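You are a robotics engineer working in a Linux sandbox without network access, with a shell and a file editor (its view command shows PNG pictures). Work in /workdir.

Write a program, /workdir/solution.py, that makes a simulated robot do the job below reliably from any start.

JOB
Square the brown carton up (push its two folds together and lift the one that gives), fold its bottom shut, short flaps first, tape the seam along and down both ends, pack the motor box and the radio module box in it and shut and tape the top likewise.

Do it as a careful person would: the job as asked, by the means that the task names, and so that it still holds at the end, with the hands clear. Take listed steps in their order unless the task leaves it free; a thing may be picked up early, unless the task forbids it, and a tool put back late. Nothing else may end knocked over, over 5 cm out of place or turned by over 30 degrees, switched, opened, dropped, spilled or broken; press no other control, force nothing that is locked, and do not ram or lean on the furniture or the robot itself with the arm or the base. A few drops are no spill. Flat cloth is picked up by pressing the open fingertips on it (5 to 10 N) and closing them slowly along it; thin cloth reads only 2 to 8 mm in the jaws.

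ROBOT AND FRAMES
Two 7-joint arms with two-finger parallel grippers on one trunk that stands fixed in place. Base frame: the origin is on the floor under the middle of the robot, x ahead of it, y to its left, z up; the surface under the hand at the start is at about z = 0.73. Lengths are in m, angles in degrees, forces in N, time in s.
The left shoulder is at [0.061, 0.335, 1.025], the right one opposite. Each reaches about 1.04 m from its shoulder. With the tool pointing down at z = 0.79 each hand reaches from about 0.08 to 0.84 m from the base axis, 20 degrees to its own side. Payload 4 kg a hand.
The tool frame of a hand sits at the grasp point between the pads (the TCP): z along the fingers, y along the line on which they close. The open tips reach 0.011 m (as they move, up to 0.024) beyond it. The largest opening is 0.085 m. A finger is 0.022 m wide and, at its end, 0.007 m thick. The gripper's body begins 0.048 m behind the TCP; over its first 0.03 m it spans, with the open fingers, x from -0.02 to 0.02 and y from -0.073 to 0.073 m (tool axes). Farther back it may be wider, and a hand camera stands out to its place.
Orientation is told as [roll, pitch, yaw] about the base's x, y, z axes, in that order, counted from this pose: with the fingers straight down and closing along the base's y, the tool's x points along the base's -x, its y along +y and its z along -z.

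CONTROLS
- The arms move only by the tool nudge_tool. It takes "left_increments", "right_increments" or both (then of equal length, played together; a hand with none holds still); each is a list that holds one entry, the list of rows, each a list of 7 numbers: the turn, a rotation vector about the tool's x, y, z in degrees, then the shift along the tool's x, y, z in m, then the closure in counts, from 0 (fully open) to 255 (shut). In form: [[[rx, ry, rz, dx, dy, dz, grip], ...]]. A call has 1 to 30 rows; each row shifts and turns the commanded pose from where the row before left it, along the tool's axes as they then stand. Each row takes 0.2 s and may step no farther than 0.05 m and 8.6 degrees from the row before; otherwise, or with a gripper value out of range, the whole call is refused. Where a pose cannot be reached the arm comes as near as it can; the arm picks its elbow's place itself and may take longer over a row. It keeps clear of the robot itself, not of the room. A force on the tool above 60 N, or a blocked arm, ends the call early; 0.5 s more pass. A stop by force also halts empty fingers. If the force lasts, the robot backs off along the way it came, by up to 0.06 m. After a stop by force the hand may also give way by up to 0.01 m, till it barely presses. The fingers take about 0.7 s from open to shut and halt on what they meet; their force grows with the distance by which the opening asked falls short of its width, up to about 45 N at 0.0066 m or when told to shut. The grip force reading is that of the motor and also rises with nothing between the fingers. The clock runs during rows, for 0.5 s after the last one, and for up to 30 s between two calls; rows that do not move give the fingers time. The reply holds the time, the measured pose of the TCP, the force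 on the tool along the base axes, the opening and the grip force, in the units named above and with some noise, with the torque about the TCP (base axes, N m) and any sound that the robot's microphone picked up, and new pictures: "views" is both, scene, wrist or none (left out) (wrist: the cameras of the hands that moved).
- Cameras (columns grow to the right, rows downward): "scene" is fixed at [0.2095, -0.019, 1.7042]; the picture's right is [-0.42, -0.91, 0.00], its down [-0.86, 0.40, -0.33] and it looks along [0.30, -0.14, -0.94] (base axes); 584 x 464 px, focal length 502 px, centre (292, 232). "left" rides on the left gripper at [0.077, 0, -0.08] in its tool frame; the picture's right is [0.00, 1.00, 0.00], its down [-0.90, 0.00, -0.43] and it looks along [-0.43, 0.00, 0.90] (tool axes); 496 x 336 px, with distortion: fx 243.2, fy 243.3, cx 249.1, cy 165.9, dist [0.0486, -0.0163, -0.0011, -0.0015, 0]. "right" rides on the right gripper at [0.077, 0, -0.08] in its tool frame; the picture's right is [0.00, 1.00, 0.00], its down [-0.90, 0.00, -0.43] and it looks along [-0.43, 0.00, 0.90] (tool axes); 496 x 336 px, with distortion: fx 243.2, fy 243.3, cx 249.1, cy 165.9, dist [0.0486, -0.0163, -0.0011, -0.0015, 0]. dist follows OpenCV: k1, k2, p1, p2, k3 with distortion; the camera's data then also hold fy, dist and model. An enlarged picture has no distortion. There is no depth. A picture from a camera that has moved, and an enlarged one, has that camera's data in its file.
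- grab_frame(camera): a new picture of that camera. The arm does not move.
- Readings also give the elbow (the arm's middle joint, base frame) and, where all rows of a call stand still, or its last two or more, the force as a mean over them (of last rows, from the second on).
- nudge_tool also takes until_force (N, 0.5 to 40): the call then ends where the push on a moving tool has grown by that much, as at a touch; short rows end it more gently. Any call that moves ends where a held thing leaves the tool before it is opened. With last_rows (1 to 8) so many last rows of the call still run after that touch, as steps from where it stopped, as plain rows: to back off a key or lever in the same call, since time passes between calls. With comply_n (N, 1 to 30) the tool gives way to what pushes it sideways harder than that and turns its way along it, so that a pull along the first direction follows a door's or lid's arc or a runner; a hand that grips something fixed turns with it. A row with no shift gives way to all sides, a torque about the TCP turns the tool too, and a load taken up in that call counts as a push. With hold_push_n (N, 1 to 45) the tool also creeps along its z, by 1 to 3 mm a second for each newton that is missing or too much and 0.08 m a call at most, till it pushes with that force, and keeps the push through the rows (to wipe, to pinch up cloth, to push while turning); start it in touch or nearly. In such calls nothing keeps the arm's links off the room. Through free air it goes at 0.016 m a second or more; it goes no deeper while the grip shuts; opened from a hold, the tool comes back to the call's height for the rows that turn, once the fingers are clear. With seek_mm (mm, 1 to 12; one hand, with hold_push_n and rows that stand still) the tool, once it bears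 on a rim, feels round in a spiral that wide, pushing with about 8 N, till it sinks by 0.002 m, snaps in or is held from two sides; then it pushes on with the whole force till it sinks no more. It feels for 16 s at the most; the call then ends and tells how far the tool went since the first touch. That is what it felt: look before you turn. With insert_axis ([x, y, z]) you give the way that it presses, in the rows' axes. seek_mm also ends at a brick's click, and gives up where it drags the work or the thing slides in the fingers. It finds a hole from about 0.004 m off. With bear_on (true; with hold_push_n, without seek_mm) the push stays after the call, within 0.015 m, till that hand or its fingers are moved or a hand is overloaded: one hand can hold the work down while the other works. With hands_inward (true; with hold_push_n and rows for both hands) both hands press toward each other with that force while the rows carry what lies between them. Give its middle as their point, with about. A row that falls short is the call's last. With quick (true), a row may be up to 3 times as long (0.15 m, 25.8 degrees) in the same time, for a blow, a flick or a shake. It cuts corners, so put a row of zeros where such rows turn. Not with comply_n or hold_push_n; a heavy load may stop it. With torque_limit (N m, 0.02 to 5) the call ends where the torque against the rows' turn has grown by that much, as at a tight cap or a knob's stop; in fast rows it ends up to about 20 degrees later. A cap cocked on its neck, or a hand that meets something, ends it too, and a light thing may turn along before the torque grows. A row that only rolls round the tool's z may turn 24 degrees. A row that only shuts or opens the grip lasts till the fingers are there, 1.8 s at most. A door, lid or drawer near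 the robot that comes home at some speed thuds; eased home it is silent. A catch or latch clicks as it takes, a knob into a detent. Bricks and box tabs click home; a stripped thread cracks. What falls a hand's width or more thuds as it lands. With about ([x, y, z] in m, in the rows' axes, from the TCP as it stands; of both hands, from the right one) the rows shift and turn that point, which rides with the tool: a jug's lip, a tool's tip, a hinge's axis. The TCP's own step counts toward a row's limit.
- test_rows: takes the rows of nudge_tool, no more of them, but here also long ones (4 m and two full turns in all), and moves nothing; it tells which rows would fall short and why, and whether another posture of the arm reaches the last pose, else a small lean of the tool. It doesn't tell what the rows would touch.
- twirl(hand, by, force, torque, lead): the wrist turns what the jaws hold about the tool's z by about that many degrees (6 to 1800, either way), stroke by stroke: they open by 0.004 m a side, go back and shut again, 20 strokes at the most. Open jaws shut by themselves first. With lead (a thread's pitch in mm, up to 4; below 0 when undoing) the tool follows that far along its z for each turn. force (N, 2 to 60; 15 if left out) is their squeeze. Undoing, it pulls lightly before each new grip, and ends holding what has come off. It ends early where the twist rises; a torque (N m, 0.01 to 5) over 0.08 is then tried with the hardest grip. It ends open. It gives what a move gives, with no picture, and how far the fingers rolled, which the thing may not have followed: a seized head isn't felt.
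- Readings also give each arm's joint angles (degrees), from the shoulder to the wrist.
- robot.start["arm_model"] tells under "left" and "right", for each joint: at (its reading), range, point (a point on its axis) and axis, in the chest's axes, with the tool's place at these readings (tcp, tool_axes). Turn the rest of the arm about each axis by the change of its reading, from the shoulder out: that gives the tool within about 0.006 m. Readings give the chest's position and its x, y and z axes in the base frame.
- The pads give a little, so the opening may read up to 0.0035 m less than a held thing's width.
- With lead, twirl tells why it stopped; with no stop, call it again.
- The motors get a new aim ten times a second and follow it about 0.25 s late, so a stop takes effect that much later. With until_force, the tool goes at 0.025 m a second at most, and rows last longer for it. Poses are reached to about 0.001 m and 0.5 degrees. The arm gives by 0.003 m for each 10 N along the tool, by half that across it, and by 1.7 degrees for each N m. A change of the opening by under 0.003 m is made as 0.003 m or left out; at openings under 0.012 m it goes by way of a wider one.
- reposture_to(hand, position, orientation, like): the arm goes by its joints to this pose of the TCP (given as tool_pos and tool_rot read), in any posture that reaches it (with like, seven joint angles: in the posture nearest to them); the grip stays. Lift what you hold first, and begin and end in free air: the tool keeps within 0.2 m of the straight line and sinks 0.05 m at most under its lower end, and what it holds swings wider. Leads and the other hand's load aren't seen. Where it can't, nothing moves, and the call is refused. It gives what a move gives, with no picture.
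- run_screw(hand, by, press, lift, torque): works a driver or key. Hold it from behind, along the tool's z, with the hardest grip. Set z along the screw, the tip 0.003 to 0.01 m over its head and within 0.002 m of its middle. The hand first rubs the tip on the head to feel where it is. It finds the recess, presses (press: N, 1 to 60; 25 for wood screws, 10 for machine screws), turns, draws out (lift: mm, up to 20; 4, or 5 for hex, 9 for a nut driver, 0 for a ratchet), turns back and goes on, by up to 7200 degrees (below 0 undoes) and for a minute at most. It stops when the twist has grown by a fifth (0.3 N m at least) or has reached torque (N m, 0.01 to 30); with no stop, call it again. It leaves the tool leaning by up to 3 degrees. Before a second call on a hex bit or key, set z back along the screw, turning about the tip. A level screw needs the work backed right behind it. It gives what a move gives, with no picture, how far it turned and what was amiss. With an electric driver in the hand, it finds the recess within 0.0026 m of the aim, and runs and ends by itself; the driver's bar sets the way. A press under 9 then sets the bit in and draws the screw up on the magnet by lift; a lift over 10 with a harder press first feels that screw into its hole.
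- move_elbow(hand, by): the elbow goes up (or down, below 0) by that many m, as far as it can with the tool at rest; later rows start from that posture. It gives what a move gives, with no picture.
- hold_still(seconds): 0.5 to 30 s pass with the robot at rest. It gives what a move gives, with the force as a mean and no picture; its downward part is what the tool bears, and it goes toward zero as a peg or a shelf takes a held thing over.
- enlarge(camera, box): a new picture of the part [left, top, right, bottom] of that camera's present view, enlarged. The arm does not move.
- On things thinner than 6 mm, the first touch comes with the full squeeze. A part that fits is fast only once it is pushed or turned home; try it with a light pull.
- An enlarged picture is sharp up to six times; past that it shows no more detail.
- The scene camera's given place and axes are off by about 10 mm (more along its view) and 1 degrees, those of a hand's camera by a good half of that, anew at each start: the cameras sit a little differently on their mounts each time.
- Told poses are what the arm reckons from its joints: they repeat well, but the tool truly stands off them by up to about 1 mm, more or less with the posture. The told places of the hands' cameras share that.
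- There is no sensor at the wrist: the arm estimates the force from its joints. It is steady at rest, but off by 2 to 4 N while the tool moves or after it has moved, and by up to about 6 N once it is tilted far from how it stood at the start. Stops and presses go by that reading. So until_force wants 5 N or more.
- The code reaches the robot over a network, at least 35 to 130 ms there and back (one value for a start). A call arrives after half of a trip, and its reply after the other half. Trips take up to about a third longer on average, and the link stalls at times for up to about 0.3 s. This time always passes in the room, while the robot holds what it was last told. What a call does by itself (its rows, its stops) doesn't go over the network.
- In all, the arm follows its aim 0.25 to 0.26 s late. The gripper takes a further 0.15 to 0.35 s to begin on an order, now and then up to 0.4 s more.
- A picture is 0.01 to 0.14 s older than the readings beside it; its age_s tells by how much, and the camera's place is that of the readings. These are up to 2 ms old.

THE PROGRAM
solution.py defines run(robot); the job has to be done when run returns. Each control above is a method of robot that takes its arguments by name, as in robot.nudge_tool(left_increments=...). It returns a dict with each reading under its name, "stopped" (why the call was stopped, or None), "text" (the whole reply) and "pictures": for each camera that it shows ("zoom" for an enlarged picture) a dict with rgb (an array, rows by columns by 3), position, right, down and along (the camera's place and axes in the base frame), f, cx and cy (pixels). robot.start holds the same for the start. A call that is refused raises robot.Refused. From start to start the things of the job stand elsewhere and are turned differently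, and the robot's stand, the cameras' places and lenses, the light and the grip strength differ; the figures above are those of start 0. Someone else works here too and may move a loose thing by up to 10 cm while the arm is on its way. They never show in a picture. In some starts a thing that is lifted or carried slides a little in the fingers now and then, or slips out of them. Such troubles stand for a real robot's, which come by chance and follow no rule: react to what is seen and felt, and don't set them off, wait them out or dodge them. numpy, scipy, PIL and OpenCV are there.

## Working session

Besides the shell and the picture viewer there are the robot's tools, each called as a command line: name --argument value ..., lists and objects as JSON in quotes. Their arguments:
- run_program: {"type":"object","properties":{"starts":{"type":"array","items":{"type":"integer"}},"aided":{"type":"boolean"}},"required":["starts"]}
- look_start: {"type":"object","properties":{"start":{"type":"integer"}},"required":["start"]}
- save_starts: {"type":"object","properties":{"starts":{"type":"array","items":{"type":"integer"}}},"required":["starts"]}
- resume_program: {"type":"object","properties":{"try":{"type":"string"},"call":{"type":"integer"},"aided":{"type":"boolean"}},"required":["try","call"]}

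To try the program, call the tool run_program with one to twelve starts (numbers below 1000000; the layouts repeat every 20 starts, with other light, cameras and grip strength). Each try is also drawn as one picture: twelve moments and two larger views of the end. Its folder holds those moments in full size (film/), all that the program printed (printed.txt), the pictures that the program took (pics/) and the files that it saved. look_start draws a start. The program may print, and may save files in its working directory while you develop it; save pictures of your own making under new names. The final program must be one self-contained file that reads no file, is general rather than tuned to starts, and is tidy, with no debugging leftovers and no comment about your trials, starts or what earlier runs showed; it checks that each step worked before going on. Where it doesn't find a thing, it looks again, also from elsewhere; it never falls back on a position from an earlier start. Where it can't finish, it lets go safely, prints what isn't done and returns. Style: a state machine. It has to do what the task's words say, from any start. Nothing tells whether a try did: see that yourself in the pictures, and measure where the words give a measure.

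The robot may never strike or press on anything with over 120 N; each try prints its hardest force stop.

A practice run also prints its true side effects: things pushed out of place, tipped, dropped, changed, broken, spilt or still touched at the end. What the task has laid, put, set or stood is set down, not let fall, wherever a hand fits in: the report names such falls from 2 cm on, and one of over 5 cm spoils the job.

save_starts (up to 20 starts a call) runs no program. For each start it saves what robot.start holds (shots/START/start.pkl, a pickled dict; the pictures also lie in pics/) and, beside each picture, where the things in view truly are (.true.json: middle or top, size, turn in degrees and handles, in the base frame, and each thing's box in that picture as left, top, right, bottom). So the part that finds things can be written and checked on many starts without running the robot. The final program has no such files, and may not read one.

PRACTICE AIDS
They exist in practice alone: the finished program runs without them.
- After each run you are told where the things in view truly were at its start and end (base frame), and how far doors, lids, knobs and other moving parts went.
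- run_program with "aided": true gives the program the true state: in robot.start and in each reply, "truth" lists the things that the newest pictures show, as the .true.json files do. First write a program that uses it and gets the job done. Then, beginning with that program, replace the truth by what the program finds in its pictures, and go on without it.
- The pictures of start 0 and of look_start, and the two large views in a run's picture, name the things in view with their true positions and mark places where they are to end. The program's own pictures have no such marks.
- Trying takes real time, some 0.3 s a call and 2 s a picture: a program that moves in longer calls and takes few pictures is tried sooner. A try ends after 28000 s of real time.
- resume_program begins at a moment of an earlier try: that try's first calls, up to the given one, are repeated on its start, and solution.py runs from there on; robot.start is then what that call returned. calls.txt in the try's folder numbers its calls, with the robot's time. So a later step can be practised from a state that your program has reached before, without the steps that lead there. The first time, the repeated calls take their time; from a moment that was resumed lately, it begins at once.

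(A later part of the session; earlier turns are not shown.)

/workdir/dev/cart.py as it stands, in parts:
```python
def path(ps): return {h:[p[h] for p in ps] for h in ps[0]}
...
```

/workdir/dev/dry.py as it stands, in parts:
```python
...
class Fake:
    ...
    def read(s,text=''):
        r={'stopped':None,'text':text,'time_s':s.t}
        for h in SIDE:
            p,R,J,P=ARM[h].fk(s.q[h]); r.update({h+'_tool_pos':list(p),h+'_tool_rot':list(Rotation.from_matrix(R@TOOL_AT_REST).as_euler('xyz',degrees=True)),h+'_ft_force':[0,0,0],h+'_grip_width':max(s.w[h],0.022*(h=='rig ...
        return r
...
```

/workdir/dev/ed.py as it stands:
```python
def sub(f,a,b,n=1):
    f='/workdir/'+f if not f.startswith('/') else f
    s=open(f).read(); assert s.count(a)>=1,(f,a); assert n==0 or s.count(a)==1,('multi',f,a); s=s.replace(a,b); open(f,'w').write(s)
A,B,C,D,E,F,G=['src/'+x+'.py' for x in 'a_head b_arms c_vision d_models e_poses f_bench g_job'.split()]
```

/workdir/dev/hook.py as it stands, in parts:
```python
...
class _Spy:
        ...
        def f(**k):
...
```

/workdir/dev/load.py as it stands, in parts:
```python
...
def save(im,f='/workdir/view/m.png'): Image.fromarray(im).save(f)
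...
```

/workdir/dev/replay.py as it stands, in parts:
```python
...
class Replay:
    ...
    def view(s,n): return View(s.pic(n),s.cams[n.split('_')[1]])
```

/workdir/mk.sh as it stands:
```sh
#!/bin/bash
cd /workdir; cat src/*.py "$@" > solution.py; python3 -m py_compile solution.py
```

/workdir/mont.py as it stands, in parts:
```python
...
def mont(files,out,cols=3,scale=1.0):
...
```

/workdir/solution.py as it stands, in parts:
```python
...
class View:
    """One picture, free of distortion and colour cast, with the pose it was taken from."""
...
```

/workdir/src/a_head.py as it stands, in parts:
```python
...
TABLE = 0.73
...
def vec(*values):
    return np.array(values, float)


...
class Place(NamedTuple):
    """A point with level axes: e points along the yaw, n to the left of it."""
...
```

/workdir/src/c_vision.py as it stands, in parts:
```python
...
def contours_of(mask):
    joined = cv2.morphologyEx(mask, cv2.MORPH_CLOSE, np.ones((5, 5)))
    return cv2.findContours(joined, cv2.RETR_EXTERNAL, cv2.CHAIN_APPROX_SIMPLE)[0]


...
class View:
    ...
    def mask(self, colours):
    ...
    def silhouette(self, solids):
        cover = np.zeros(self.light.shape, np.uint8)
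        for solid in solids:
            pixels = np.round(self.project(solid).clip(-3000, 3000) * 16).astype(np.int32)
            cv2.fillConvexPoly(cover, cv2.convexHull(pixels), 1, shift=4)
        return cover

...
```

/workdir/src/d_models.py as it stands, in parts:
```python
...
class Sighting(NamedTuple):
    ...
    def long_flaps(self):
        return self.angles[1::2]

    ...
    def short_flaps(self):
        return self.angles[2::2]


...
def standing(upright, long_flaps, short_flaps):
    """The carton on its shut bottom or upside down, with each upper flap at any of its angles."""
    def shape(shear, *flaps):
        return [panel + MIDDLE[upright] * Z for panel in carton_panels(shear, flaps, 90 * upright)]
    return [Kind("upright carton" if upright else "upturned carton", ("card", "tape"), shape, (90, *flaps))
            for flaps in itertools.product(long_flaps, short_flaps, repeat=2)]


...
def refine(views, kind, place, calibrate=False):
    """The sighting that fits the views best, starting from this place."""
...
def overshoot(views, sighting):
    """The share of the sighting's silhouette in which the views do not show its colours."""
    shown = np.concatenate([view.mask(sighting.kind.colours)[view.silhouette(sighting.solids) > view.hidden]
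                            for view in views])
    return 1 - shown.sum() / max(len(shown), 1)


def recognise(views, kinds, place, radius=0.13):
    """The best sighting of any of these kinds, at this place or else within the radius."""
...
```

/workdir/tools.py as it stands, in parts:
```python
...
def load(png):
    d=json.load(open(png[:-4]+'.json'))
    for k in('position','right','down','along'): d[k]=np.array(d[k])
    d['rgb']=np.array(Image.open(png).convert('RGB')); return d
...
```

View /workdir/view/m.png

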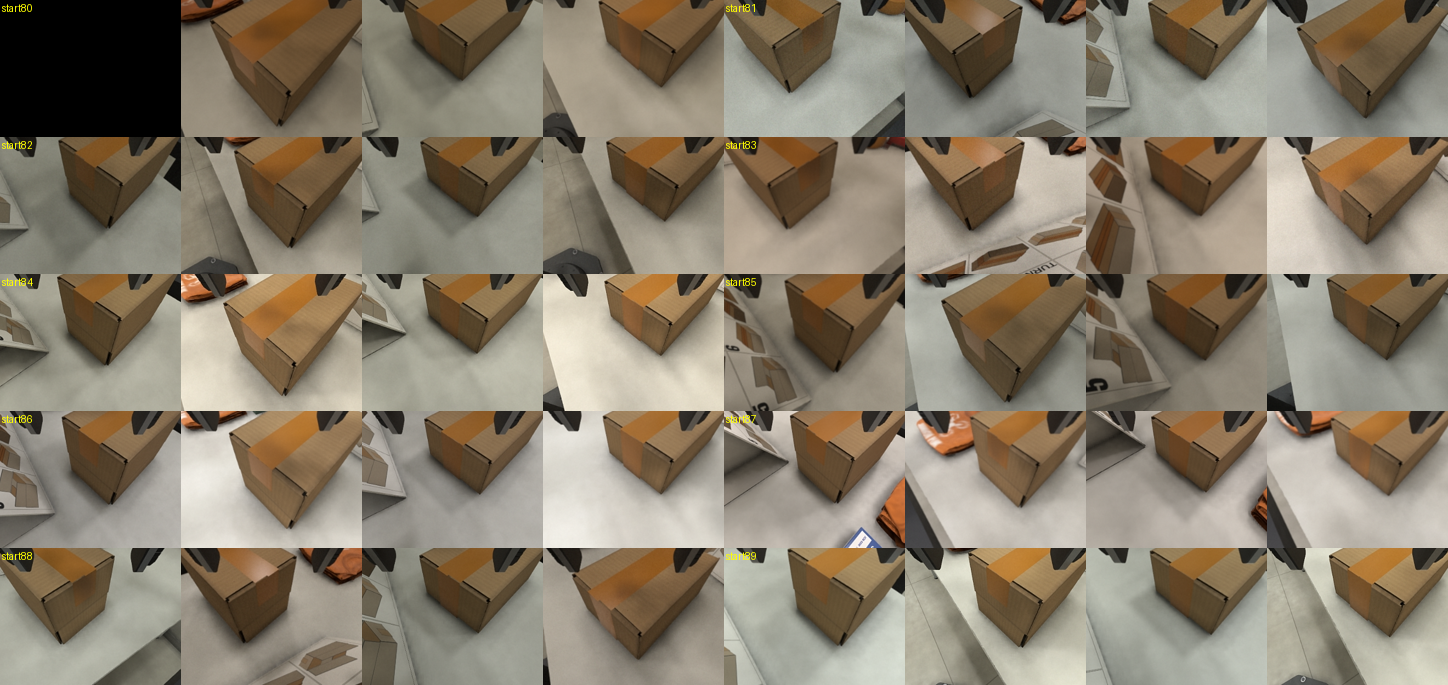

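```bash
cd /workdir && cat dev/replay.py; ls runs/094_start81/pics | grep png | tr '\n' ' ' | cut -c1-1500; grep -c . runs/094_start81/calls.txt
```

```text
import sys,glob,json,os,pickle
from PIL import Image
exec(''.join(open(f).read() for f in sorted(glob.glob('/workdir/src/*.py'))))
np.set_printoptions(precision=3,suppress=True,linewidth=200)
class Replay:
    def __init__(s,run):
        s.d=f'/workdir/runs/{run}/pics/'; s.names=sorted(os.path.basename(f)[:-4] for f in glob.glob(s.d+'*.png') if not f.endswith('scene.png'))
        s.cams={h:Camera(s.pic('000_'+h)) for h in SIDE}
        v=[s.view(n) for n in s.names[2:18]]; views=v[:8]+v[10:14]
        flat=recognise(v[:4],[FLAT],spot(v[:4],FLAT)); s.flat=refine(views,FLAT,flat_by_slits(views,flat.place),calibrate=True); s.survey=v
    def pic(s,n):
        p=json.load(open(s.d+n+'.json')) if os.path.exists(s.d+n+'.json') else None
        p['rgb']=np.array(Image.open(s.d+n+'.png').convert('RGB')); return p
    def view(s,n): return View(s.pic(n),s.cams[n.split('_')[1]])
000_left.png 000_right.png 000_scene.png 005_left.png 006_right.png 008_left.png 009_right.png 016_left.png 019_left.png 024_left.png 029_left.png 037_left.png 047_left.png 055_right.png 058_right.png 062_right.png 065_right.png 069_right.png 071_right.png 079_left.png 084_left.png 086_left.png 090_left.png 104_left.png 108_left.png 111_left.png 114_left.png 128_left.png 129_right.png 133_left.png 134_right.png 136_left.png 137_right.png 144_left.png 145_right.png 151_left.png 152_right.png 175_left.png 176_right.png 205_left.png 206_right.png 208_left.png 209_right.png 218_left.png 219_right.png 230_left.png 231_right.png 234_left.png 235_right.png 243_left.png 244_right.png 255_left.png 256_right.png 260_left.png 261_right.png 275_left.png 276_right.png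 284_right.png 286_right.png 288_right.png 290_right.png 293_right.png 295_right.png 311_left.png 312_right.png 356_right.png 372_right.png 380_left.png 381_right.png 384_left.png 385_right.png 395_left.png 396_right.png 405_left.png 406_right.png 438_left.png 439_right.png 441_left.png 442_right.png 447_left.png 453_left.png 457_left.png 459_left.png 462_left.png 474_right.png 489_left.png 490_right.png 496_left.png 502_left.png 505_left.png 507_left.png 510_left.png 517_right.png 526_left.png 527_right.png 531_left.png 533_left.png 534_right.png 544_left.png 545_right.png 556_left.png 557_right.png 559_left.png 560_right.png 568_left.png 569_right.png 579_left.png 580_right.png 584_left.png 585_right.png 598_left.png 599_ri
648
```

```bash
cd /workdir && cat > /tmp/r1.py <<'E'
exec(open('/workdir/dev/replay.py').read())
sys.path.insert(0,'/workdir'); from mont import mont
R=Replay('094_start81'); fs=[]
for up,a,b in ((False,'218_left','219_right'),(False,'230_left','231_right'),(False,'243_left','244_right'),(True,'544_left','545_right'),(True,'556_left','557_right'),(True,'568_left','569_right')):
    v=[R.view(a),R.view(b)]
    for lf,sf in (([0,45],[60,0]),([0],[0,60])):
        s=recognise(v,standing(up,lf,sf),Place(vec(0.437,-0.097,TABLE),15))
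        print(a,sf,s.place.centre[:2],round(s.place.yaw,1),s.long_flaps.round(),s.short_flaps.round(),round(s.score,2))
    fs+=[R.d+a+'.png',R.d+b+'.png']
mont([fs[i] for i in (0,1,4,5,6,7,10,11)],'/workdir/view/m.png',4,0.75)
E
python3 /tmp/r1.py; grep -n "def standing_shape" -A32 src/d_models.py; grep -n "^def recognise" -B32 -A24 src/d_models.py
```

```text
218_left [60, 0] [ 0.428 -0.101] 12.2 [ 4. -0.] [ 1. -1.] 0.91
218_left [0, 60] [ 0.428 -0.101] 12.2 [ 4. -0.] [ 1. -1.] 0.91
230_left [60, 0] [ 0.432 -0.1  ] 11.6 [-1. -1.] [13. 60.] 0.77
230_left [0, 60] [ 0.432 -0.1  ] 11.6 [-1. -1.] [13. 60.] 0.77
243_left [60, 0] [ 0.431 -0.1  ] 12.3 [ 3. -0.] [60. -1.] 0.89
243_left [0, 60] [ 0.431 -0.1  ] 12.3 [ 3. -0.] [60. -1.] 0.89
544_left [60, 0] [ 0.431 -0.1  ] 13.4 [3. 1.] [ 0. -1.] 0.83
544_left [0, 60] [ 0.431 -0.1  ] 13.4 [3. 1.] [ 0. -1.] 0.83
556_left [60, 0] [ 0.433 -0.1  ] 13.2 [1. 0.] [60. 60.] 0.85
556_left [0, 60] [ 0.433 -0.1  ] 13.2 [1. 0.] [60. 60.] 0.85
568_left [60, 0] [ 0.433 -0.099] 14.0 [2. 2.] [ 0. -1.] 0.8
568_left [0, 60] [ 0.433 -0.099] 14.0 [2. 2.] [ 0. -1.] 0.79
108-def box_kinds(name):
109-    """The box on each of its faces, with its longer side along x."""
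110-    colour, (length, width, height) = BOXES[name]
111-    sizes = dict.fromkeys([(length, width, height), (length, height, width), (width, height, length)])
112-    return [Kind(name, (colour,), lambda size=size: [block(size[2] / 2 * Z, *np.diag(size) / 2)])
113-            for size in sizes]
114-
115-
116-FLAT = Kind("flat carton", ("card",), flat_shape)
117-TUBE = Kind("opened carton", ("card",), tube_shape, (90,))
118-GUN = Kind("tape gun", ("red",), gun_shape, yaws=range(-180, 180, 5))
119-
120-
121-def refine(views, kind, place, calibrate=False):
122-    """The sighting that fits the views best, starting from this place."""
123-    def place_of(values):
124-        return Place(vec(values[0], values[1], place.centre[2]), values[2])
125-
126-    values, score = fit(views, kind.colours,
127-                        lambda values: placed(kind.shape(*values[3:]), place_of(values)),
128-                        vec(*place.centre[:2], place.yaw, *kind.angles),
129-                        vec(0.03, 0.03, 10, *[8] * len(kind.angles)), calibrate)
130-    return Sighting(kind, place_of(values), values[3:], score)
131-
132-
133-def overshoot(views, sighting):
134-    """The share of the sighting's silhouette in which the views do not show its colours."""
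135-    shown = np.concatenate([view.mask(sighting.kind.colours)[view.silhouette(sighting.solids) > view.hidden]
136-                            for view in views])
137-    return 1 - shown.sum() / max(len(shown), 1)
138-
139-
140:def recognise(views, kinds, place, radius=0.13):
141-    """The best sighting of any of these kinds, at this place or else within the radius."""
142-    def best(sightings):
143-        return max(sightings, key=lambda sighting: sighting.score - 3 * overshoot(views, sighting))
144-
145-    sighting = best(refine(views, kind, place) for kind in kinds)
146-    if sighting.score < 0.8:
147-        found = best(refine(views, kind, guess) for kind in kinds[:3] for guess in search(
148-            views, kind.colours, kind.shape(*kind.angles), place.centre, kind.yaws, radius))
149-        sighting = best([sighting, found] + [refine(views, kind, found.place) for kind in kinds])
150-    return refine(views, FLAT, flat_by_slits(views, sighting.place)) if sighting.kind is FLAT else sighting
151-
152-
153-def spot(views, kind):
154-    """Roughly where the views agree on a patch of the thing's colour and size."""
155-    corners = np.vstack(kind.shape(*kind.angles))
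156-    area = cv2.contourArea(cv2.convexHull(corners[:, :2].astype(np.float32)))
157-    patches = [patch for view in views for patch in view.patches(kind.colours, TABLE + corners[:, 2].mean())
158-               if 0.15 * area < patch.area < 5 * area and patch.middle[0] > 0.18]
159-    if not patches:
160-        raise Setback(f"the {kind.name} was not found")
161-    middles, areas = np.array([patch.middle for patch in patches]), vec(*(patch.area for patch in patches))
162-    votes = np.minimum(areas, area) * (np.linalg.norm(middles - middles[:, None], axis=2) < 0.7 * area ** 0.5)
163-    return Place(at_height(np.average(middles, axis=0, weights=votes[votes.sum(axis=1).argmax()]), TABLE), 0)
164-
```

View /workdir/view/m.png

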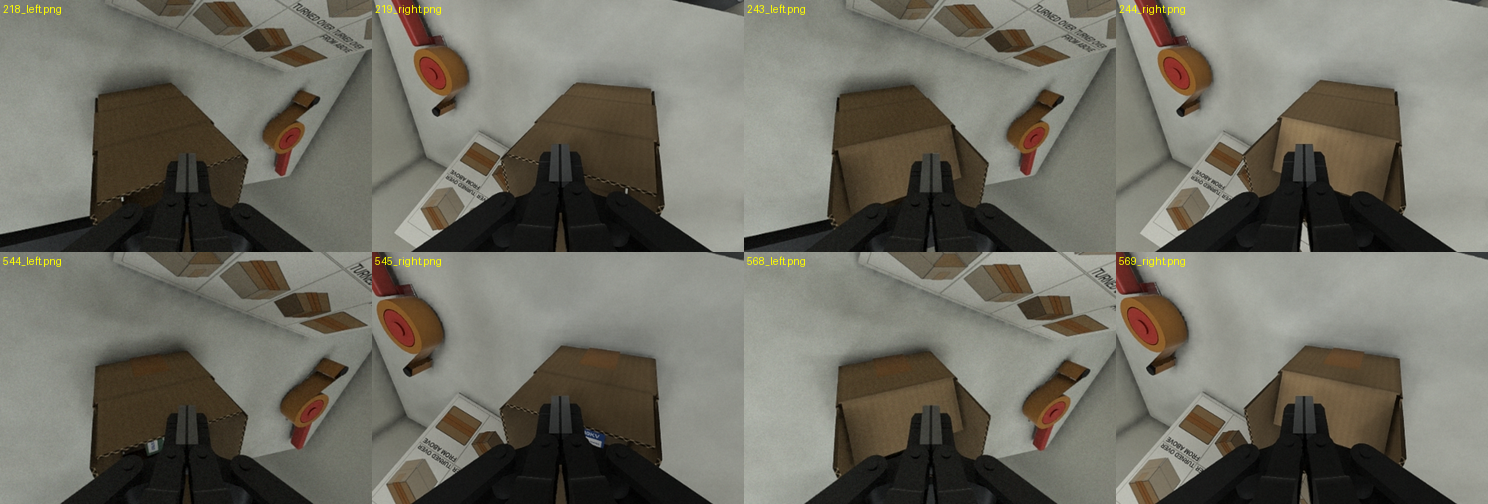

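```bash
cd /workdir && cat > /tmp/r1.py <<'E'
exec(open('/workdir/dev/replay.py').read())
R=Replay('094_start81'); ims=[]
for up,a,b in ((False,'230_left','231_right'),(True,'556_left','557_right')):
    v=[R.view(a),R.view(b)]
    for start in (Place(vec(0.437,-0.097,TABLE),15),Place(vec(0.43,-0.1,TABLE),12.5)):
      for k in standing(up,[0,45],[60,0]):
        s=refine(v,k,start); print(a,k.angles,s.place.centre[:2],round(s.place.yaw,1),s.angles.round(),round(s.score,3),round(overshoot(v,s),3))
    s=recognise(v,standing(up,[0,45],[60,0]),start)
    for w in v:
        im=(w.rgb/w.rgb.max()*400).clip(0,255).astype(np.uint8).copy(); m=w.mask(('card',))
        for c in contours_of(m): cv2.drawContours(im,[c],-1,(0,255,0),1)
        for c in contours_of(w.silhouette(s.solids)): cv2.drawContours(im,[c],-1,(255,0,0),1)
        ims.append(cv2.resize(im[20:260,90:410],None,fx=2,fy=2))
Image.fromarray(np.vstack([np.hstack(ims[:2]),np.hstack(ims[2:])])).save('/workdir/view/m.png')
E
python3 /tmp/r1.py; sed -n 20,107p src/d_models.py
```

```text
230_left (90, 0, 60, 0, 60) [ 0.432 -0.1  ] 11.7 [90. -1. 60. -1. 60.] 0.749 0.038
230_left (90, 0, 60, 0, 0) [ 0.432 -0.1  ] 11.7 [90.  4. 60.  1. -0.] 0.717 0.092
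230_left (90, 0, 60, 45, 60) [ 0.432 -0.1  ] 12.0 [90. -2. 59. 45. 60.] 0.581 0.048
230_left (90, 0, 60, 45, 0) [ 0.431 -0.1  ] 12.6 [90.  4. 60. 45.  0.] 0.566 0.098
230_left (90, 0, 0, 0, 60) [ 0.432 -0.1  ] 11.6 [90. -1. 13. -1. 60.] 0.775 0.039
230_left (90, 0, 0, 0, 0) [ 0.43 -0.1 ] 12.5 [91.  4.  4.  2.  0.] 0.677 0.104
230_left (90, 0, 0, 45, 60) [ 0.431 -0.1  ] 12.5 [90. -1.  5. 45. 60.] 0.529 0.061
230_left (90, 0, 0, 45, 0) [ 0.43 -0.1 ] 12.6 [91.  4.  4. 45.  0.] 0.59 0.107
230_left (90, 45, 60, 0, 60) [ 0.432 -0.1  ] 11.5 [90. 45. 60. -1. 60.] 0.613 0.039
230_left (90, 45, 60, 0, 0) [ 0.432 -0.101] 10.8 [90. 44. 60.  0.  0.] 0.61 0.093
230_left (90, 45, 60, 45, 60) [ 0.431 -0.1  ] 12.4 [90. 44. 60. 44. 60.] 0.427 0.05
230_left (90, 45, 60, 45, 0) [ 0.431 -0.1  ] 12.4 [91. 44. 60. 48.  0.] 0.473 0.099
230_left (90, 45, 0, 0, 60) [ 0.432 -0.101] 11.0 [90. 45.  9. -1. 60.] 0.612 0.044
230_left (90, 45, 0, 0, 0) [ 0.431 -0.1  ] 11.9 [91. 45.  5.  2.  0.] 0.596 0.104
230_left (90, 45, 0, 45, 60) [ 0.431 -0.1  ] 12.2 [91. 45.  5. 45. 60.] 0.453 0.063
230_left (90, 45, 0, 45, 0) [ 0.43 -0.1 ] 12.2 [91. 45.  4. 45.  0.] 0.493 0.11
230_left (90, 0, 60, 0, 60) [ 0.432 -0.1  ] 11.6 [90. -1. 60. -1. 60.] 0.751 0.039
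230_left (90, 0, 60, 0, 0) [ 0.432 -0.1  ] 11.6 [90.  4. 60.  1. -0.] 0.722 0.092
230_left (90, 0, 60, 45, 60) [ 0.432 -0.1  ] 12.0 [90. -2. 59. 45. 60.] 0.577 0.048
230_left (90, 0, 60, 45, 0) [ 0.431 -0.1  ] 12.4 [90.  4. 60. 47.  0.] 0.583 0.098
230_left (90, 0, 0, 0, 60) [ 0.432 -0.1  ] 11.6 [90. -1. 13. -1. 60.] 0.762 0.039
230_left (90, 0, 0, 0, 0) [ 0.43 -0.1 ] 12.4 [91.  4.  4.  2.  0.] 0.681 0.104
230_left (90, 0, 0, 45, 60) [ 0.431 -0.1  ] 12.2 [90. -2.  8. 45. 60.] 0.52 0.055
230_left (90, 0, 0, 45, 0) [ 0.43 -0.1 ] 12.5 [91.  4.  4. 45.  0.] 0.594 0.107
230_left (90, 45, 60, 0, 60) [ 0.432 -0.1  ] 11.4 [90. 45. 60. -1. 60.] 0.618 0.039
230_left (90, 45, 60, 0, 0) [ 0.432 -0.101] 10.9 [90. 45. 60.  1.  0.] 0.605 0.093
230_left (90, 45, 60, 45, 60) [ 0.431 -0.1  ] 12.1 [90. 44. 60. 46. 60.] 0.429 0.05
230_left (90, 45, 60, 45, 0) [ 0.431 -0.1  ] 12.1 [91. 44. 60. 48.  0.] 0.47 0.099
230_left (90, 45, 0, 0, 60) [ 0.432 -0.101] 11.0 [90. 45.  7. -1. 60.] 0.611 0.047
230_left (90, 45, 0, 0, 0) [ 0.431 -0.101] 11.9 [91. 45.  5.  2.  0.] 0.596 0.104
230_left (90, 45, 0, 45, 60) [ 0.431 -0.1  ] 12.2 [91. 45.  5. 45. 60.] 0.452 0.063
230_left (90, 45, 0, 45, 0) [ 0.43 -0.1 ] 12.1 [91. 45.  4. 45.  0.] 0.499 0.109
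556_left (90, 0, 60, 0, 60) [ 0.433 -0.1  ] 13.2 [90.  1. 60.  0. 60.] 0.846 0.056
556_left (90, 0, 60, 0, 0) [ 0.433 -0.1  ] 13.5 [91.  2. 59.  3.  1.] 0.728 0.119
556_left (90, 0, 60, 45, 60) [ 0.433 -0.1  ] 13.5 [91.  2. 60. 45. 60.] 0.672 0.067
556_left (90, 0, 60, 45, 0) [ 0.433 -0.1  ] 13.6 [91.  2. 59. 45.  1.] 0.64 0.125
556_left (90, 0, 0, 0, 60) [ 0.433 -0.1  ] 13.2 [91.  1. 12.  0. 60.] 0.841 0.057
556_left (90, 0, 0, 0, 0) [ 0.432 -0.1  ] 13.5 [91.  3. 13.  2.  2.] 0.732 0.12
556_left (90, 0, 0, 45, 60) [ 0.433 -0.1  ] 13.5 [91.  2. 13. 44. 60.] 0.662 0.067
556_left (90, 0, 0, 45, 0) [ 0.432 -0.1  ] 13.7 [92.  3. 13. 44.  2.] 0.629 0.127
556_left (90, 45, 60, 0, 60) [ 0.433 -0.1  ] 13.2 [91. 46. 60.  0. 60.] 0.672 0.057
556_left (90, 45, 60, 0, 0) [ 0.433 -0.1  ] 13.4 [91. 45. 60.  2.  1.] 0.633 0.12
556_left (90, 45, 60, 45, 60) [ 0.432 -0.1  ] 13.6 [91. 46. 60. 44. 60.] 0.494 0.07
556_left (90, 45, 60, 45, 0) [ 0.432 -0.1  ] 13.6 [92. 45. 60. 44.  1.] 0.543 0.129
556_left (90, 45, 0, 0, 60) [ 0.433 -0.1  ] 13.2 [91. 46.  9.  0. 60.] 0.652 0.064
556_left (90, 45, 0, 0, 0) [ 0.432 -0.1  ] 13.6 [92. 45.  7.  2.  1.] 0.636 0.13
556_left (90, 45, 0, 45, 60) [ 0.432 -0.1  ] 13.6 [91. 45.  6. 45. 60.] 0.519 0.082
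556_left (90, 45, 0, 45, 0) [ 0.432 -0.1  ] 13.6 [92. 45.  6. 45.  1.] 0.536 0.139
556_left (90, 0, 60, 0, 60) [ 0.433 -0.1  ] 13.2 [91.  1. 60.  0. 60.] 0.83 0.056
556_left (90, 0, 60, 0, 0) [ 0.433 -0.1  ] 13.5 [91.  2. 59.  3.  1.] 0.728 0.119
556_left (90, 0, 60, 45, 60) [ 0.433 -0.1  ] 13.4 [90.  2. 60. 45. 60.] 0.673 0.067
556_left (90, 0, 60, 45, 0) [ 0.433 -0.1  ] 13.6 [91.  2. 59. 45.  1.] 0.648 0.125
556_left (90, 0, 0, 0, 60) [ 0.433 -0.1  ] 13.2 [91.  1. 12.  0. 60.] 0.836 0.057
556_left (90, 0, 0, 0, 0) [ 0.433 -0.1  ] 13.5 [91.  2. 13.  3.  2.] 0.742 0.12
556_left (90, 0, 0, 45, 60) [ 0.433 -0.1  ] 13.5 [91.  2. 13. 44. 60.] 0.657 0.067
556_left (90, 0, 0, 45, 0) [ 0.432 -0.1  ] 13.7 [92.  2. 13. 44.  2.] 0.627 0.128
556_left (90, 45, 60, 0, 60) [ 0.433 -0.1  ] 13.2 [91. 46. 60.  0. 60.] 0.67 0.057
556_left (90, 45, 60, 0, 0) [ 0.433 -0.1  ] 13.4 [91. 45. 60.  2.  1.] 0.637 0.12
556_left (90, 45, 60, 45, 60) [ 0.432 -0.1  ] 13.6 [91. 45. 60. 44. 60.] 0.501 0.071
556_left (90, 45, 60, 45, 0) [ 0.432 -0.1  ] 13.7 [92. 45. 60. 44.  1.] 0.545 0.129
556_left (90, 45, 0, 0, 60) [ 0.433 -0.1  ] 13.2 [91. 46. 11.  0. 60.] 0.65 0.061
556_left (90, 45, 0, 0, 0) [ 0.432 -0.1  ] 13.5 [92. 45. 10.  2.  1.] 0.617 0.125
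556_left (90, 45, 0, 45, 60) [ 0.432 -0.1  ] 13.6 [92. 46.  7. 45. 60.] 0.518 0.08
556_left (90, 45, 0, 45, 0) [ 0.432 -0.1  ] 13.6 [92. 45.  9. 45.  1.] 0.532 0.133
class Kind(NamedTuple):
    """A thing in one of its states: its colours, and its solids as they depend on some angles."""
    name: str
    colours: tuple
    shape: Callable
    angles: tuple = ()
    yaws: range = range(-90, 90, 5)


class Sighting(NamedTuple):
    kind: Kind
    place: Place
    angles: np.ndarray
    score: float

    @property
    def solids(self):
        return placed(self.kind.shape(*self.angles), self.place)

    @property
    def shear(self):
        return self.angles[0]

    @property
    def long_flaps(self):
        return self.angles[1::2]

    @property
    def short_flaps(self):
        return self.angles[2::2]


def block(middle, *half_edges):
    return middle + CORNER_SIGNS @ np.array(half_edges)


def placed(shape, place):
    axes = spin(Z, place.yaw)
    return [solid @ axes.T + place.centre for solid in shape]


def carton_panels(shear, upper=(0, 0, 0, 0), lower=0):
    """Walls and flaps around the z axis; upper and lower are the angles of the flaps.

    The walls come in the order right, far, left, near. A square carton has a shear of 90.
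    """
    length, width = HALF_LENGTH * X, HALF_WIDTH * heading(shear)
    panels = []
    for index, (middle, half) in enumerate(((-width, length), (length, width),
                                            (width, -length), (-length, -width))):
        out = unit(vec(half[1], -half[0], 0))
        middle = middle + CARD / 2 * out
        crease = SHORT_CREASE if index % 2 else LONG_CREASE
        panels.append(block(middle, half, CARD / 2 * out, crease * Z))
        for up, angle in ((Z, upper[index]), (-Z, lower)):
            flap = FLAP / 2 * (up * cosd(angle) - out * sind(angle))
            panels.append(block(middle + crease * up + flap, half - CARD * unit(half), flap,
                                CARD / 2 * (out * cosd(angle) + up * sind(angle))))
    return panels


def flat_shape():
    """The carton as it comes: x from fold to fold, with the short panel on top at -x."""
    axes = np.column_stack([X, Z, -Y])
    return [panel @ axes.T + (CARD + HALF_WIDTH * sind(2)) * Z for panel in carton_panels(2)]


def tube_shape(shear):
    """The opened carton on a short wall, with x along the tube; at a low shear it leans to +y."""
    axes = np.column_stack([Z, Y, -X]) @ spin(Z, 90 - shear)
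    return [panel @ axes.T + (CARD + HALF_LENGTH * sind(shear)) * Z for panel in carton_panels(shear)]


def standing(upright, long_flaps, short_flaps):
    """The carton on its shut bottom or upside down, with each upper flap at any of its angles."""
    def shape(shear, *flaps):
        return [panel + MIDDLE[upright] * Z for panel in carton_panels(shear, flaps, 90 * upright)]
    return [Kind("upright carton" if upright else "upturned carton", ("card", "tape"), shape, (90, *flaps))
            for flaps in itertools.product(long_flaps, short_flaps, repeat=2)]


def gun_shape():
    """The red parts of the tape gun: the hub of its roll and its handle."""
    hub = np.array([vec(ROLL[0], -ROLL[1], 0.0535) + 0.037 * heading(angle)
                    for angle in range(0, 360, 15)])
    return [hub, block(vec(-0.0415, 0, 0.028), 0.0635 * X, GUN_HANDLE_WIDTH / 2 * Y, 0.0135 * Z)]
```

View /workdir/view/m.png

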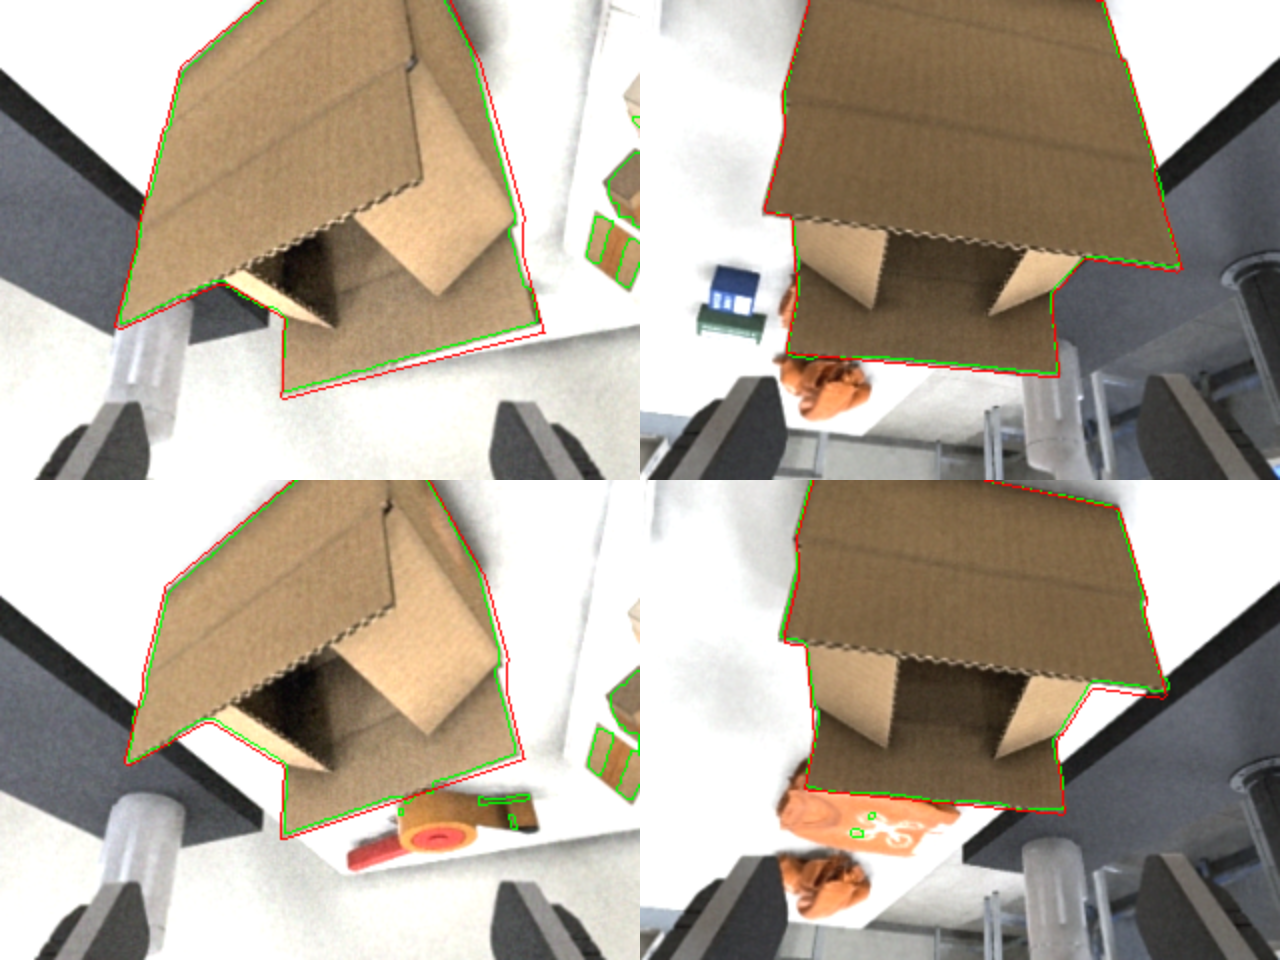

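```bash
cd /workdir && ./mk.sh dev/hook.py && cp solution.py /tmp/solh.py && ./mk.sh && cat > dev/t_short.py <<'E'
import pickle,sys,glob,re,numpy as np
sys.path.insert(0,'/tmp')
from solh import *
out=[]
for d in sorted(sum((glob.glob(f'/workdir/runs/{r}_start*') for r in sys.argv[1:]),[])):
    try: vs=pickle.load(open(d+'/views.pkl','rb'))
    except Exception: continue
    log=open(d+'/log.txt').read()
    for n in sorted(int(f.split('_')[-1][:-4]) for f in glob.glob(d+'/job_*.pkl')):
        try: j=pickle.load(open(f'{d}/job_{n}.pkl','rb'))
        except Exception: continue
        if j['state'] not in('fold_short','fold_long'): continue
        views=[View(p,j['cameras'][c]) for N,c,p in vs if n<N][:2] if 0 else [View(p,j['cameras'][c]) for N,c,p in [x for x in vs if x[0]>n][:2]]
        r=[]
        for k in standing(j['upright'],[0],[60,0]):
            s=refine(views,k,j['carton']); r.append((s.score-3*overshoot(views,s),s.short_flaps))
        if j['state']=='fold_long': print(d[14:],n,'folded  ',' '.join(f"{x[0]-r[0][0]:+.2f} {x[1].round()}" for x in r[1:3]))
        else: print(d[14:],n,'unfolded',' '.join(f"{r[3][0]-x[0]:+.2f}" for x in r[1:3]),r[3][1].round())
E
python3 dev/t_short.py 087 089 093 > /tmp/short.txt; grep " folded" /tmp/short.txt | awk '{print}' | sort -k4,4gr | head -4; python3 - <<'E'
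import re,numpy as np
F=[];U=[]
for l in open('/tmp/short.txt'):
    v=[float(x) for x in re.findall(r'[+-]\d\.\d\d',l)]
    (U if 'unfolded' in l else F).append((v,l.strip()))
for name,D,rev in(('folded',F,True),('unf',U,False)):
    print(name,len(D),np.percentile([v for v,l in D],[0,5,25,50,75,95,100],axis=0).T)
    for v,l in sorted(D,key=lambda x:(max if rev else min)(x[0]),reverse=rev)[:8]: print('  ',l)
E
```

```text
089_start49 183 folded   -0.12 [60. -0.] -0.05 [ 8. 60.]
089_start49 209 folded   -0.13 [60. -1.] -0.05 [ 8. 60.]
093_start72 200 folded   -0.13 [59. -0.] -0.02 [ 7. 60.]
093_start73 216 folded   -0.13 [60. -0.] -0.03 [10. 60.]
folded 54 [[-0.33   -0.3035 -0.2875 -0.255  -0.2    -0.13   -0.12  ]
 [-0.11   -0.09   -0.0675 -0.05   -0.03   -0.02   -0.01  ]]
   089_start53 207 folded   -0.16 [59.  1.] -0.01 [ 8. 60.]
   093_start77 179 folded   -0.25 [59. -1.] -0.01 [10. 60.]
   093_start72 200 folded   -0.13 [59. -0.] -0.02 [ 7. 60.]
   093_start78 805 folded   -0.29 [60.  2.] -0.02 [ 8. 60.]
   093_start79 193 folded   -0.24 [60.  1.] -0.02 [ 7. 60.]
   087_start38 192 folded   -0.16 [59. -1.] -0.03 [ 7. 60.]
   087_start44 188 folded   -0.20 [59. -2.] -0.03 [ 6. 60.]
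   089_start48 564 folded   -0.31 [60. -0.] -0.03 [ 6. 60.]
unf 54 [[-0.04    0.0325  0.08    0.09    0.1     0.1235  0.16  ]
 [-0.14    0.093   0.12    0.13    0.14    0.16    0.17  ]]
   089_start49 217 unfolded -0.04 -0.14 [ 7. -1.]
   089_start49 191 unfolded -0.01 -0.12 [11. -1.]
   089_start47 164 unfolded +0.00 +0.08 [6. 3.]
   093_start74 164 unfolded +0.05 +0.16 [2. 1.]
   087_start45 446 unfolded +0.06 +0.17 [ 3. -0.]
   087_start43 175 unfolded +0.07 +0.13 [1. 4.]
   087_start44 424 unfolded +0.07 +0.12 [0. 0.]
   087_start55 410 unfolded +0.07 +0.13 [ 1. -0.]
```

```bash
cd /workdir && python3 - <<'E'
exec(open('/workdir/dev/ed.py').read())
sub(D,'''    """The best sighting of any of these kinds, at this place or else within the radius."""
    def best(sightings):
        return max(sightings, key=lambda sighting: sighting.score - 3 * overshoot(views, sighting))
''','''    """The best sighting of any of these kinds, at this place or else within the radius; in doubt, the first kind."""
    def best(sightings):
        return max(sightings, key=lambda sighting: sighting.score - 3 * overshoot(views, sighting)
                   + 0.04 * (sighting.kind is kinds[0]))
''')
E
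ls runs/094_start87/pics | grep png | tail -42 | tr '\n' ' '; sed -n '545,600p' runs/094_start87/calls.txt | awk '{printf "%s:%s:%s ",$1,$2,substr($4,1,5)}'; ls runs/094_start87 runs/094_start87/film
```

```text
455_left.png 460_left.png 462_left.png 464_left.png 468_left.png 474_right.png 487_left.png 488_right.png 492_left.png 495_left.png 496_right.png 505_left.png 506_right.png 516_left.png 517_right.png 521_left.png 522_right.png 535_left.png 536_right.png 544_right.png 547_right.png 549_right.png 552_right.png 554_right.png 573_left.png 574_right.png 612_right.png 636_left.png 637_right.png 644_right.png 648_right.png 650_right.png 653_right.png 655_right.png 670_left.png 671_right.png 716_right.png 735_right.png 742_left.png 743_right.png 753_left.png 754_right.png 545:971.6:nudge 546:973.0:move_ 547:974.2:nudge 548:975.4:nudge 549:976.8:nudge 550:978.9:nudge 551:980.4:move_ 552:982.6:nudge 553:984.7:nudge 554:986.8:nudge 555:986.9:grab_ 556:993.1:nudge 557:995.1:nudge 558:997.1:nudge 559:998.3:move_ 560:1000.4:nudge 561:1002.4:nudge 562:1004.5:nudge 563:1005.6:move_ 564:1007.6:nudge 565:1008.7:move_ 566:1010.5:nudge 567:1011.8:nudge 568:1014.4:nudge 569:1016.6:nudge 570:1017.8:nudge 571:1019.6:nudge 572:1021.4:nudge 573:1023.1:nudge 574:1024.4:nudge 575:1025.2:nudge 576:1027.4:nudge 577:1029.3:nudge 578:1029.5:grab_ 579:1029.6:grab_ 580:1033.8:nudge 581:1035.6:nudge 582:1037.6:nudge 583:1039.4:nudge 584:1041.0:nudge 585:1042.6:nudge 586:1042.8:grab_ 587:1044.9:nudge 588:1046.9:nudge 589:1047.0:grab_ 590:1048.4:nudge 591:1048.5:grab_ 592:1049.4:nudge 593:1052.9:nudge 594:1053.0:grab_ 595:1055.1:nudge 596:1055.2:grab_ 597:1060.9:nudge 598:1062.9:nudge 599:1064.9:nudge 600:1066.9:nudge runs/094_start87:
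calls.txt
film
film.png
pics
printed.txt
solution.py

runs/094_start87/film:
00_0s.png
01_48s.png
02_82s.png
03_132s.png
04_190s.png
05_303s.png
06_422s.png
07_617s.png
08_723s.png
09_895s.png
10_1047s.png
11_1247s.png
```

View /workdir/runs/094_start87/film.png

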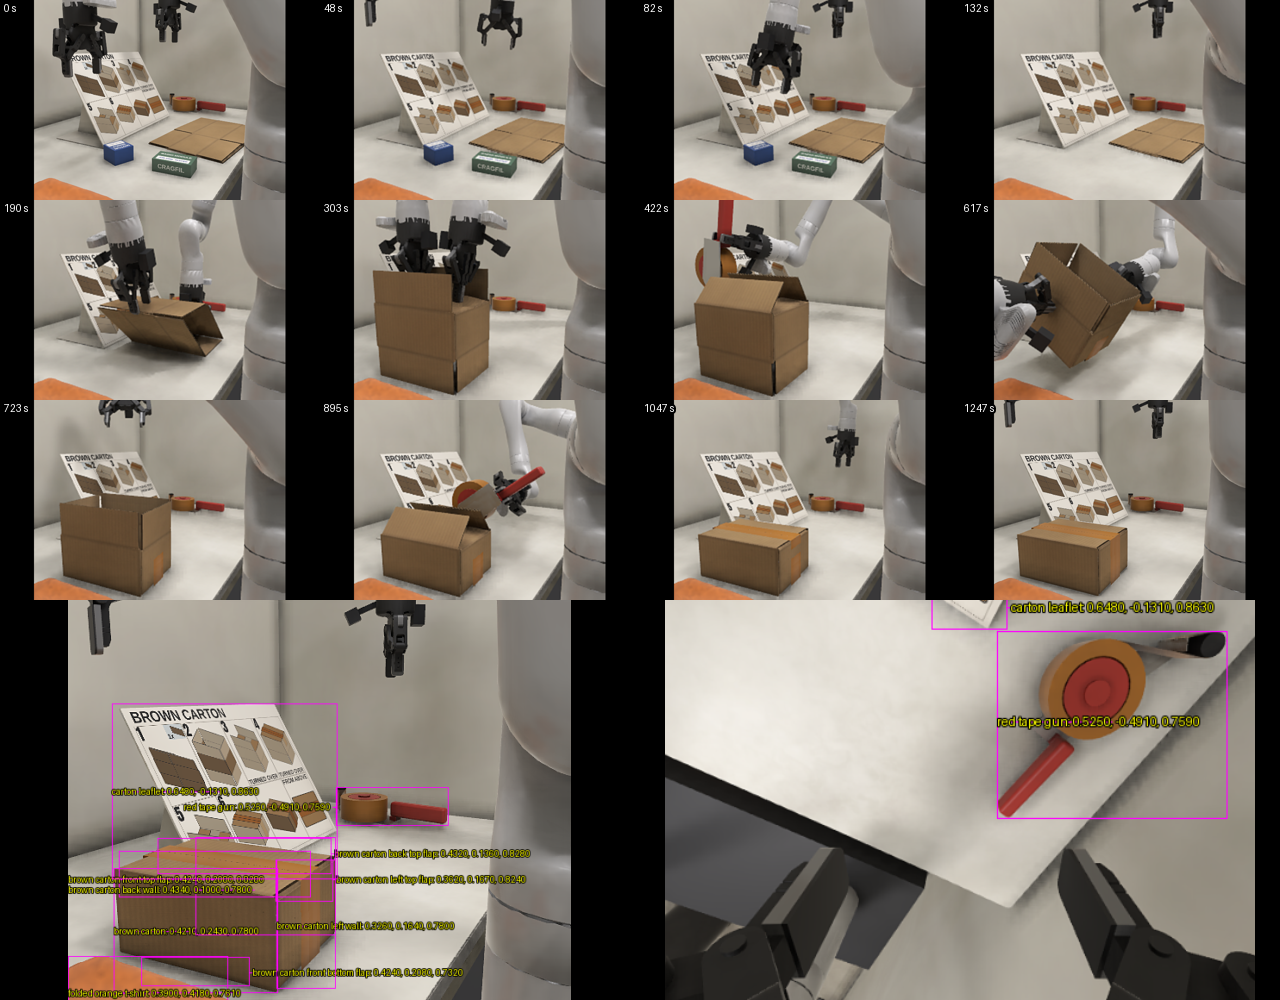

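```bash
cd /workdir && python3 - <<'E'
from PIL import Image
d='/workdir/runs/094_start87/'
im=Image.new('RGB',(1500,760))
a=Image.open(d+'film/10_1047s.png'); print(a.size)
w,h=a.size
im.paste(a.crop((int(.05*w),int(.45*h),int(.8*w),h)).resize((560,360)),(0,0))
b=Image.open(d+'film/11_1247s.png'); im.paste(b.crop((int(.05*w),int(.45*h),int(.8*w),h)).resize((560,360)),(0,380))
for i,n in enumerate(('612_right','637_right','753_left','754_right')):
    im.paste(Image.open(d+f'pics/{n}.png').rotate(180).resize((470,318)),(560+470*(i%2),380*(i//2)))
im.save('/workdir/view/m.png')
E
sed -n '520,548p' runs/094_start87/calls.txt | awk '{printf "%s:%s:%s ",$1,$2,substr($4,1,5)}'; grep -n "def rolling_pose" -B14 -A16 src/e_poses.py; grep -h -A14 "roller \[ *-10[0-9]\. *-\?[0-9]*\. *-\?[0-9]*\.\] 2[0-9]" runs/093_start77/log.txt | cut -c1-150 | head -24
```

```text
(640, 400)
520:911.0:nudge 521:913.8:nudge 522:916.5:nudge 523:921.6:nudge 524:924.0:nudge 525:927.0:nudge 526:929.0:nudge 527:931.8:nudge 528:933.9:nudge 529:935.4:nudge 530:937.9:nudge 531:940.0:nudge 532:941.9:nudge 533:943.1:nudge 534:943.9:nudge 535:947.9:nudge 536:951.2:nudge 537:954.2:nudge 538:957.0:nudge 539:959.8:nudge 540:962.6:nudge 541:964.9:nudge 542:966.1:move_ 543:968.2:nudge 544:969.6:move_ 545:971.6:nudge 546:973.0:move_ 547:974.2:nudge 548:975.4:nudge 104-    return Pose(nose.at(0, 0, rim) - axes @ (ROLLER + GUN_GRIP_HEIGHT * Z), axes, SHUT)
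105-
106-
107-def gun_pose(top, along, up, slope, across=0.0):
108-    """The gun's roller at this point, with its handle rising toward the robot by the slope."""
109-    axes = gun_axes(top.yaw, slope, 90)
110-    return Pose(top.at(along, across, up) - axes @ ROLLER, axes, SHUT)
111-
112-
113-def passing_pose(top):
114-    """The gun on its way round the far corner of the carton, turned so as to spare the wrist."""
115-    return gun_pose(Place(at_height(top.at(0.125, BESIDE), PASSING_HEIGHT), top.yaw - 10), 0, 0, FAR_SLOPE)
116-
117-
118:def rolling_pose(top, along, up, facing, slope, force):
119-    """The aim that presses the roller on a point of the carton with this force, as the arm gives."""
120-    normal = top.e * cosd(facing) + Z * sind(facing)
121-    pose = gun_pose(top, along, up, slope).shifted(ROLLER_RADIUS * normal)
122-    swing = np.cross(top.n, pose.axes @ ROLLER)
123-    return pose.shifted(-force * (vec(0.0011, 0.0011, 0.0005) * normal + 0.05 * (swing @ normal) * swing))
124-
125-
126-def paths_of(poses):
127-    """From a list of poses for both hands to a list for each hand."""
128-    return {hand: [entry[hand] for entry in poses] for hand in poses[0]}
129-
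130-
        [260] roller [-103.    1.    5.] 23 FR [-2.2  1.4  0.2] Mz -0.73 FL [-2.  0. 16.] w 0.0228 J6 84 rip rip rip rip rip rip rip rip
        [262] roller [-123.    0.  -11.] 5 FR [-2.8  0.8 -7.3] Mz 0.42 FL [-2.  0. 16.] w 0.0221 J6 71 
        [263] roller [-110.    2.   -7.] 5 FR [-9.6  0.8 -6.3] Mz 0.71 FL [ 2. -1. 13.] w 0.0221 J6 73 rip
        [264] roller [-109.    1.  -41.] 5 FR [-7.7  1.1 -4.6] Mz 0.42 FL [ 4. -2. 14.] w 0.0221 J6 70 rip
      [267] heard: snap
        [268] roller [-107.    1.  -42.] 57 FR [-7.9  0.6 -7.5] Mz 1.07 FL [ 3. -1. 14.] w 0.0228 J6 95 snap
        [269] roller [-134.   -0.  -45.] 55 FR [-2.9  1.1 -6. ] Mz 0.23 FL [ 3. -1. 14.] w 0.0223 J6 92 
   heard {'rip': 2, 'snap': 1}
put the tape gun back
   [269] t=465 [21, 27, 2, 106, -46, 38, -85] [-11, 51, -6, 131, -65, 92, 35]
        [273] roller [  22. -124. -130.] 35 FR [-3.2  0.9 -6.8] Mz 0.27 FL [ 3. -1. 14.] w 0.0223 J6 99 
      [275] seat [-1.5  2.2  2.3] -12.1 roller [4.5 2.2 0.9] true centre [ 43.9 -16.2  -7.9]
        [282] roller [ 155. -483. -137.] 2 FR [ 2.1  0.1 -3.3] Mz -0.16 FL [ 1. -1.  1.] w 0.0221 J6 62 
   [290] saw tape gun [ 0.543 -0.466] 9.8 [] q=0.92 moved 4 err [ 1.2 -0.6] -0.2  (0.1s)
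check the tape
--
        [517] roller [-103.    1.    5.] 23 FR [-3.5  1.4 -0.1] Mz -0.73 FL [-2.  5. 18.] w 0.0228 J6 76 rip rip rip rip rip rip rip rip
        [520] roller [-124.    1.  -10.] 5 FR [-3.3  1.2 -6.2] Mz 0.45 FL [-2.  5. 19.] w 0.0221 J6 64 
        [521] roller [-112.    2.   -9.] 6 FR [-13.5   1.3  -7.9] Mz 0.81 FL [ 6.  1. 16.] w 0.0221 J6 71 rip
        [522] roller [-110.    2.  -42.] 5 FR [-12.    0.6  -6. ] Mz 0.83 FL [ 7. -0. 15.] w 0.0221 J6 69 rip
      [525] heard: snap
        [526] roller [-106.    1.  -42.] 57 FR [-7.7  1.2 -5.1] Mz 0.91 FL [ 7. -0. 15.] w 0.0232 J6 94 snap
        [527] roller [-134.    0.  -45.] 55 FR [-2.7  0.5 -5.5] Mz 0.2 FL [ 6. -0. 15.] w 0.0223 J6 91 
   heard {'rip': 2, 'snap': 1}
```

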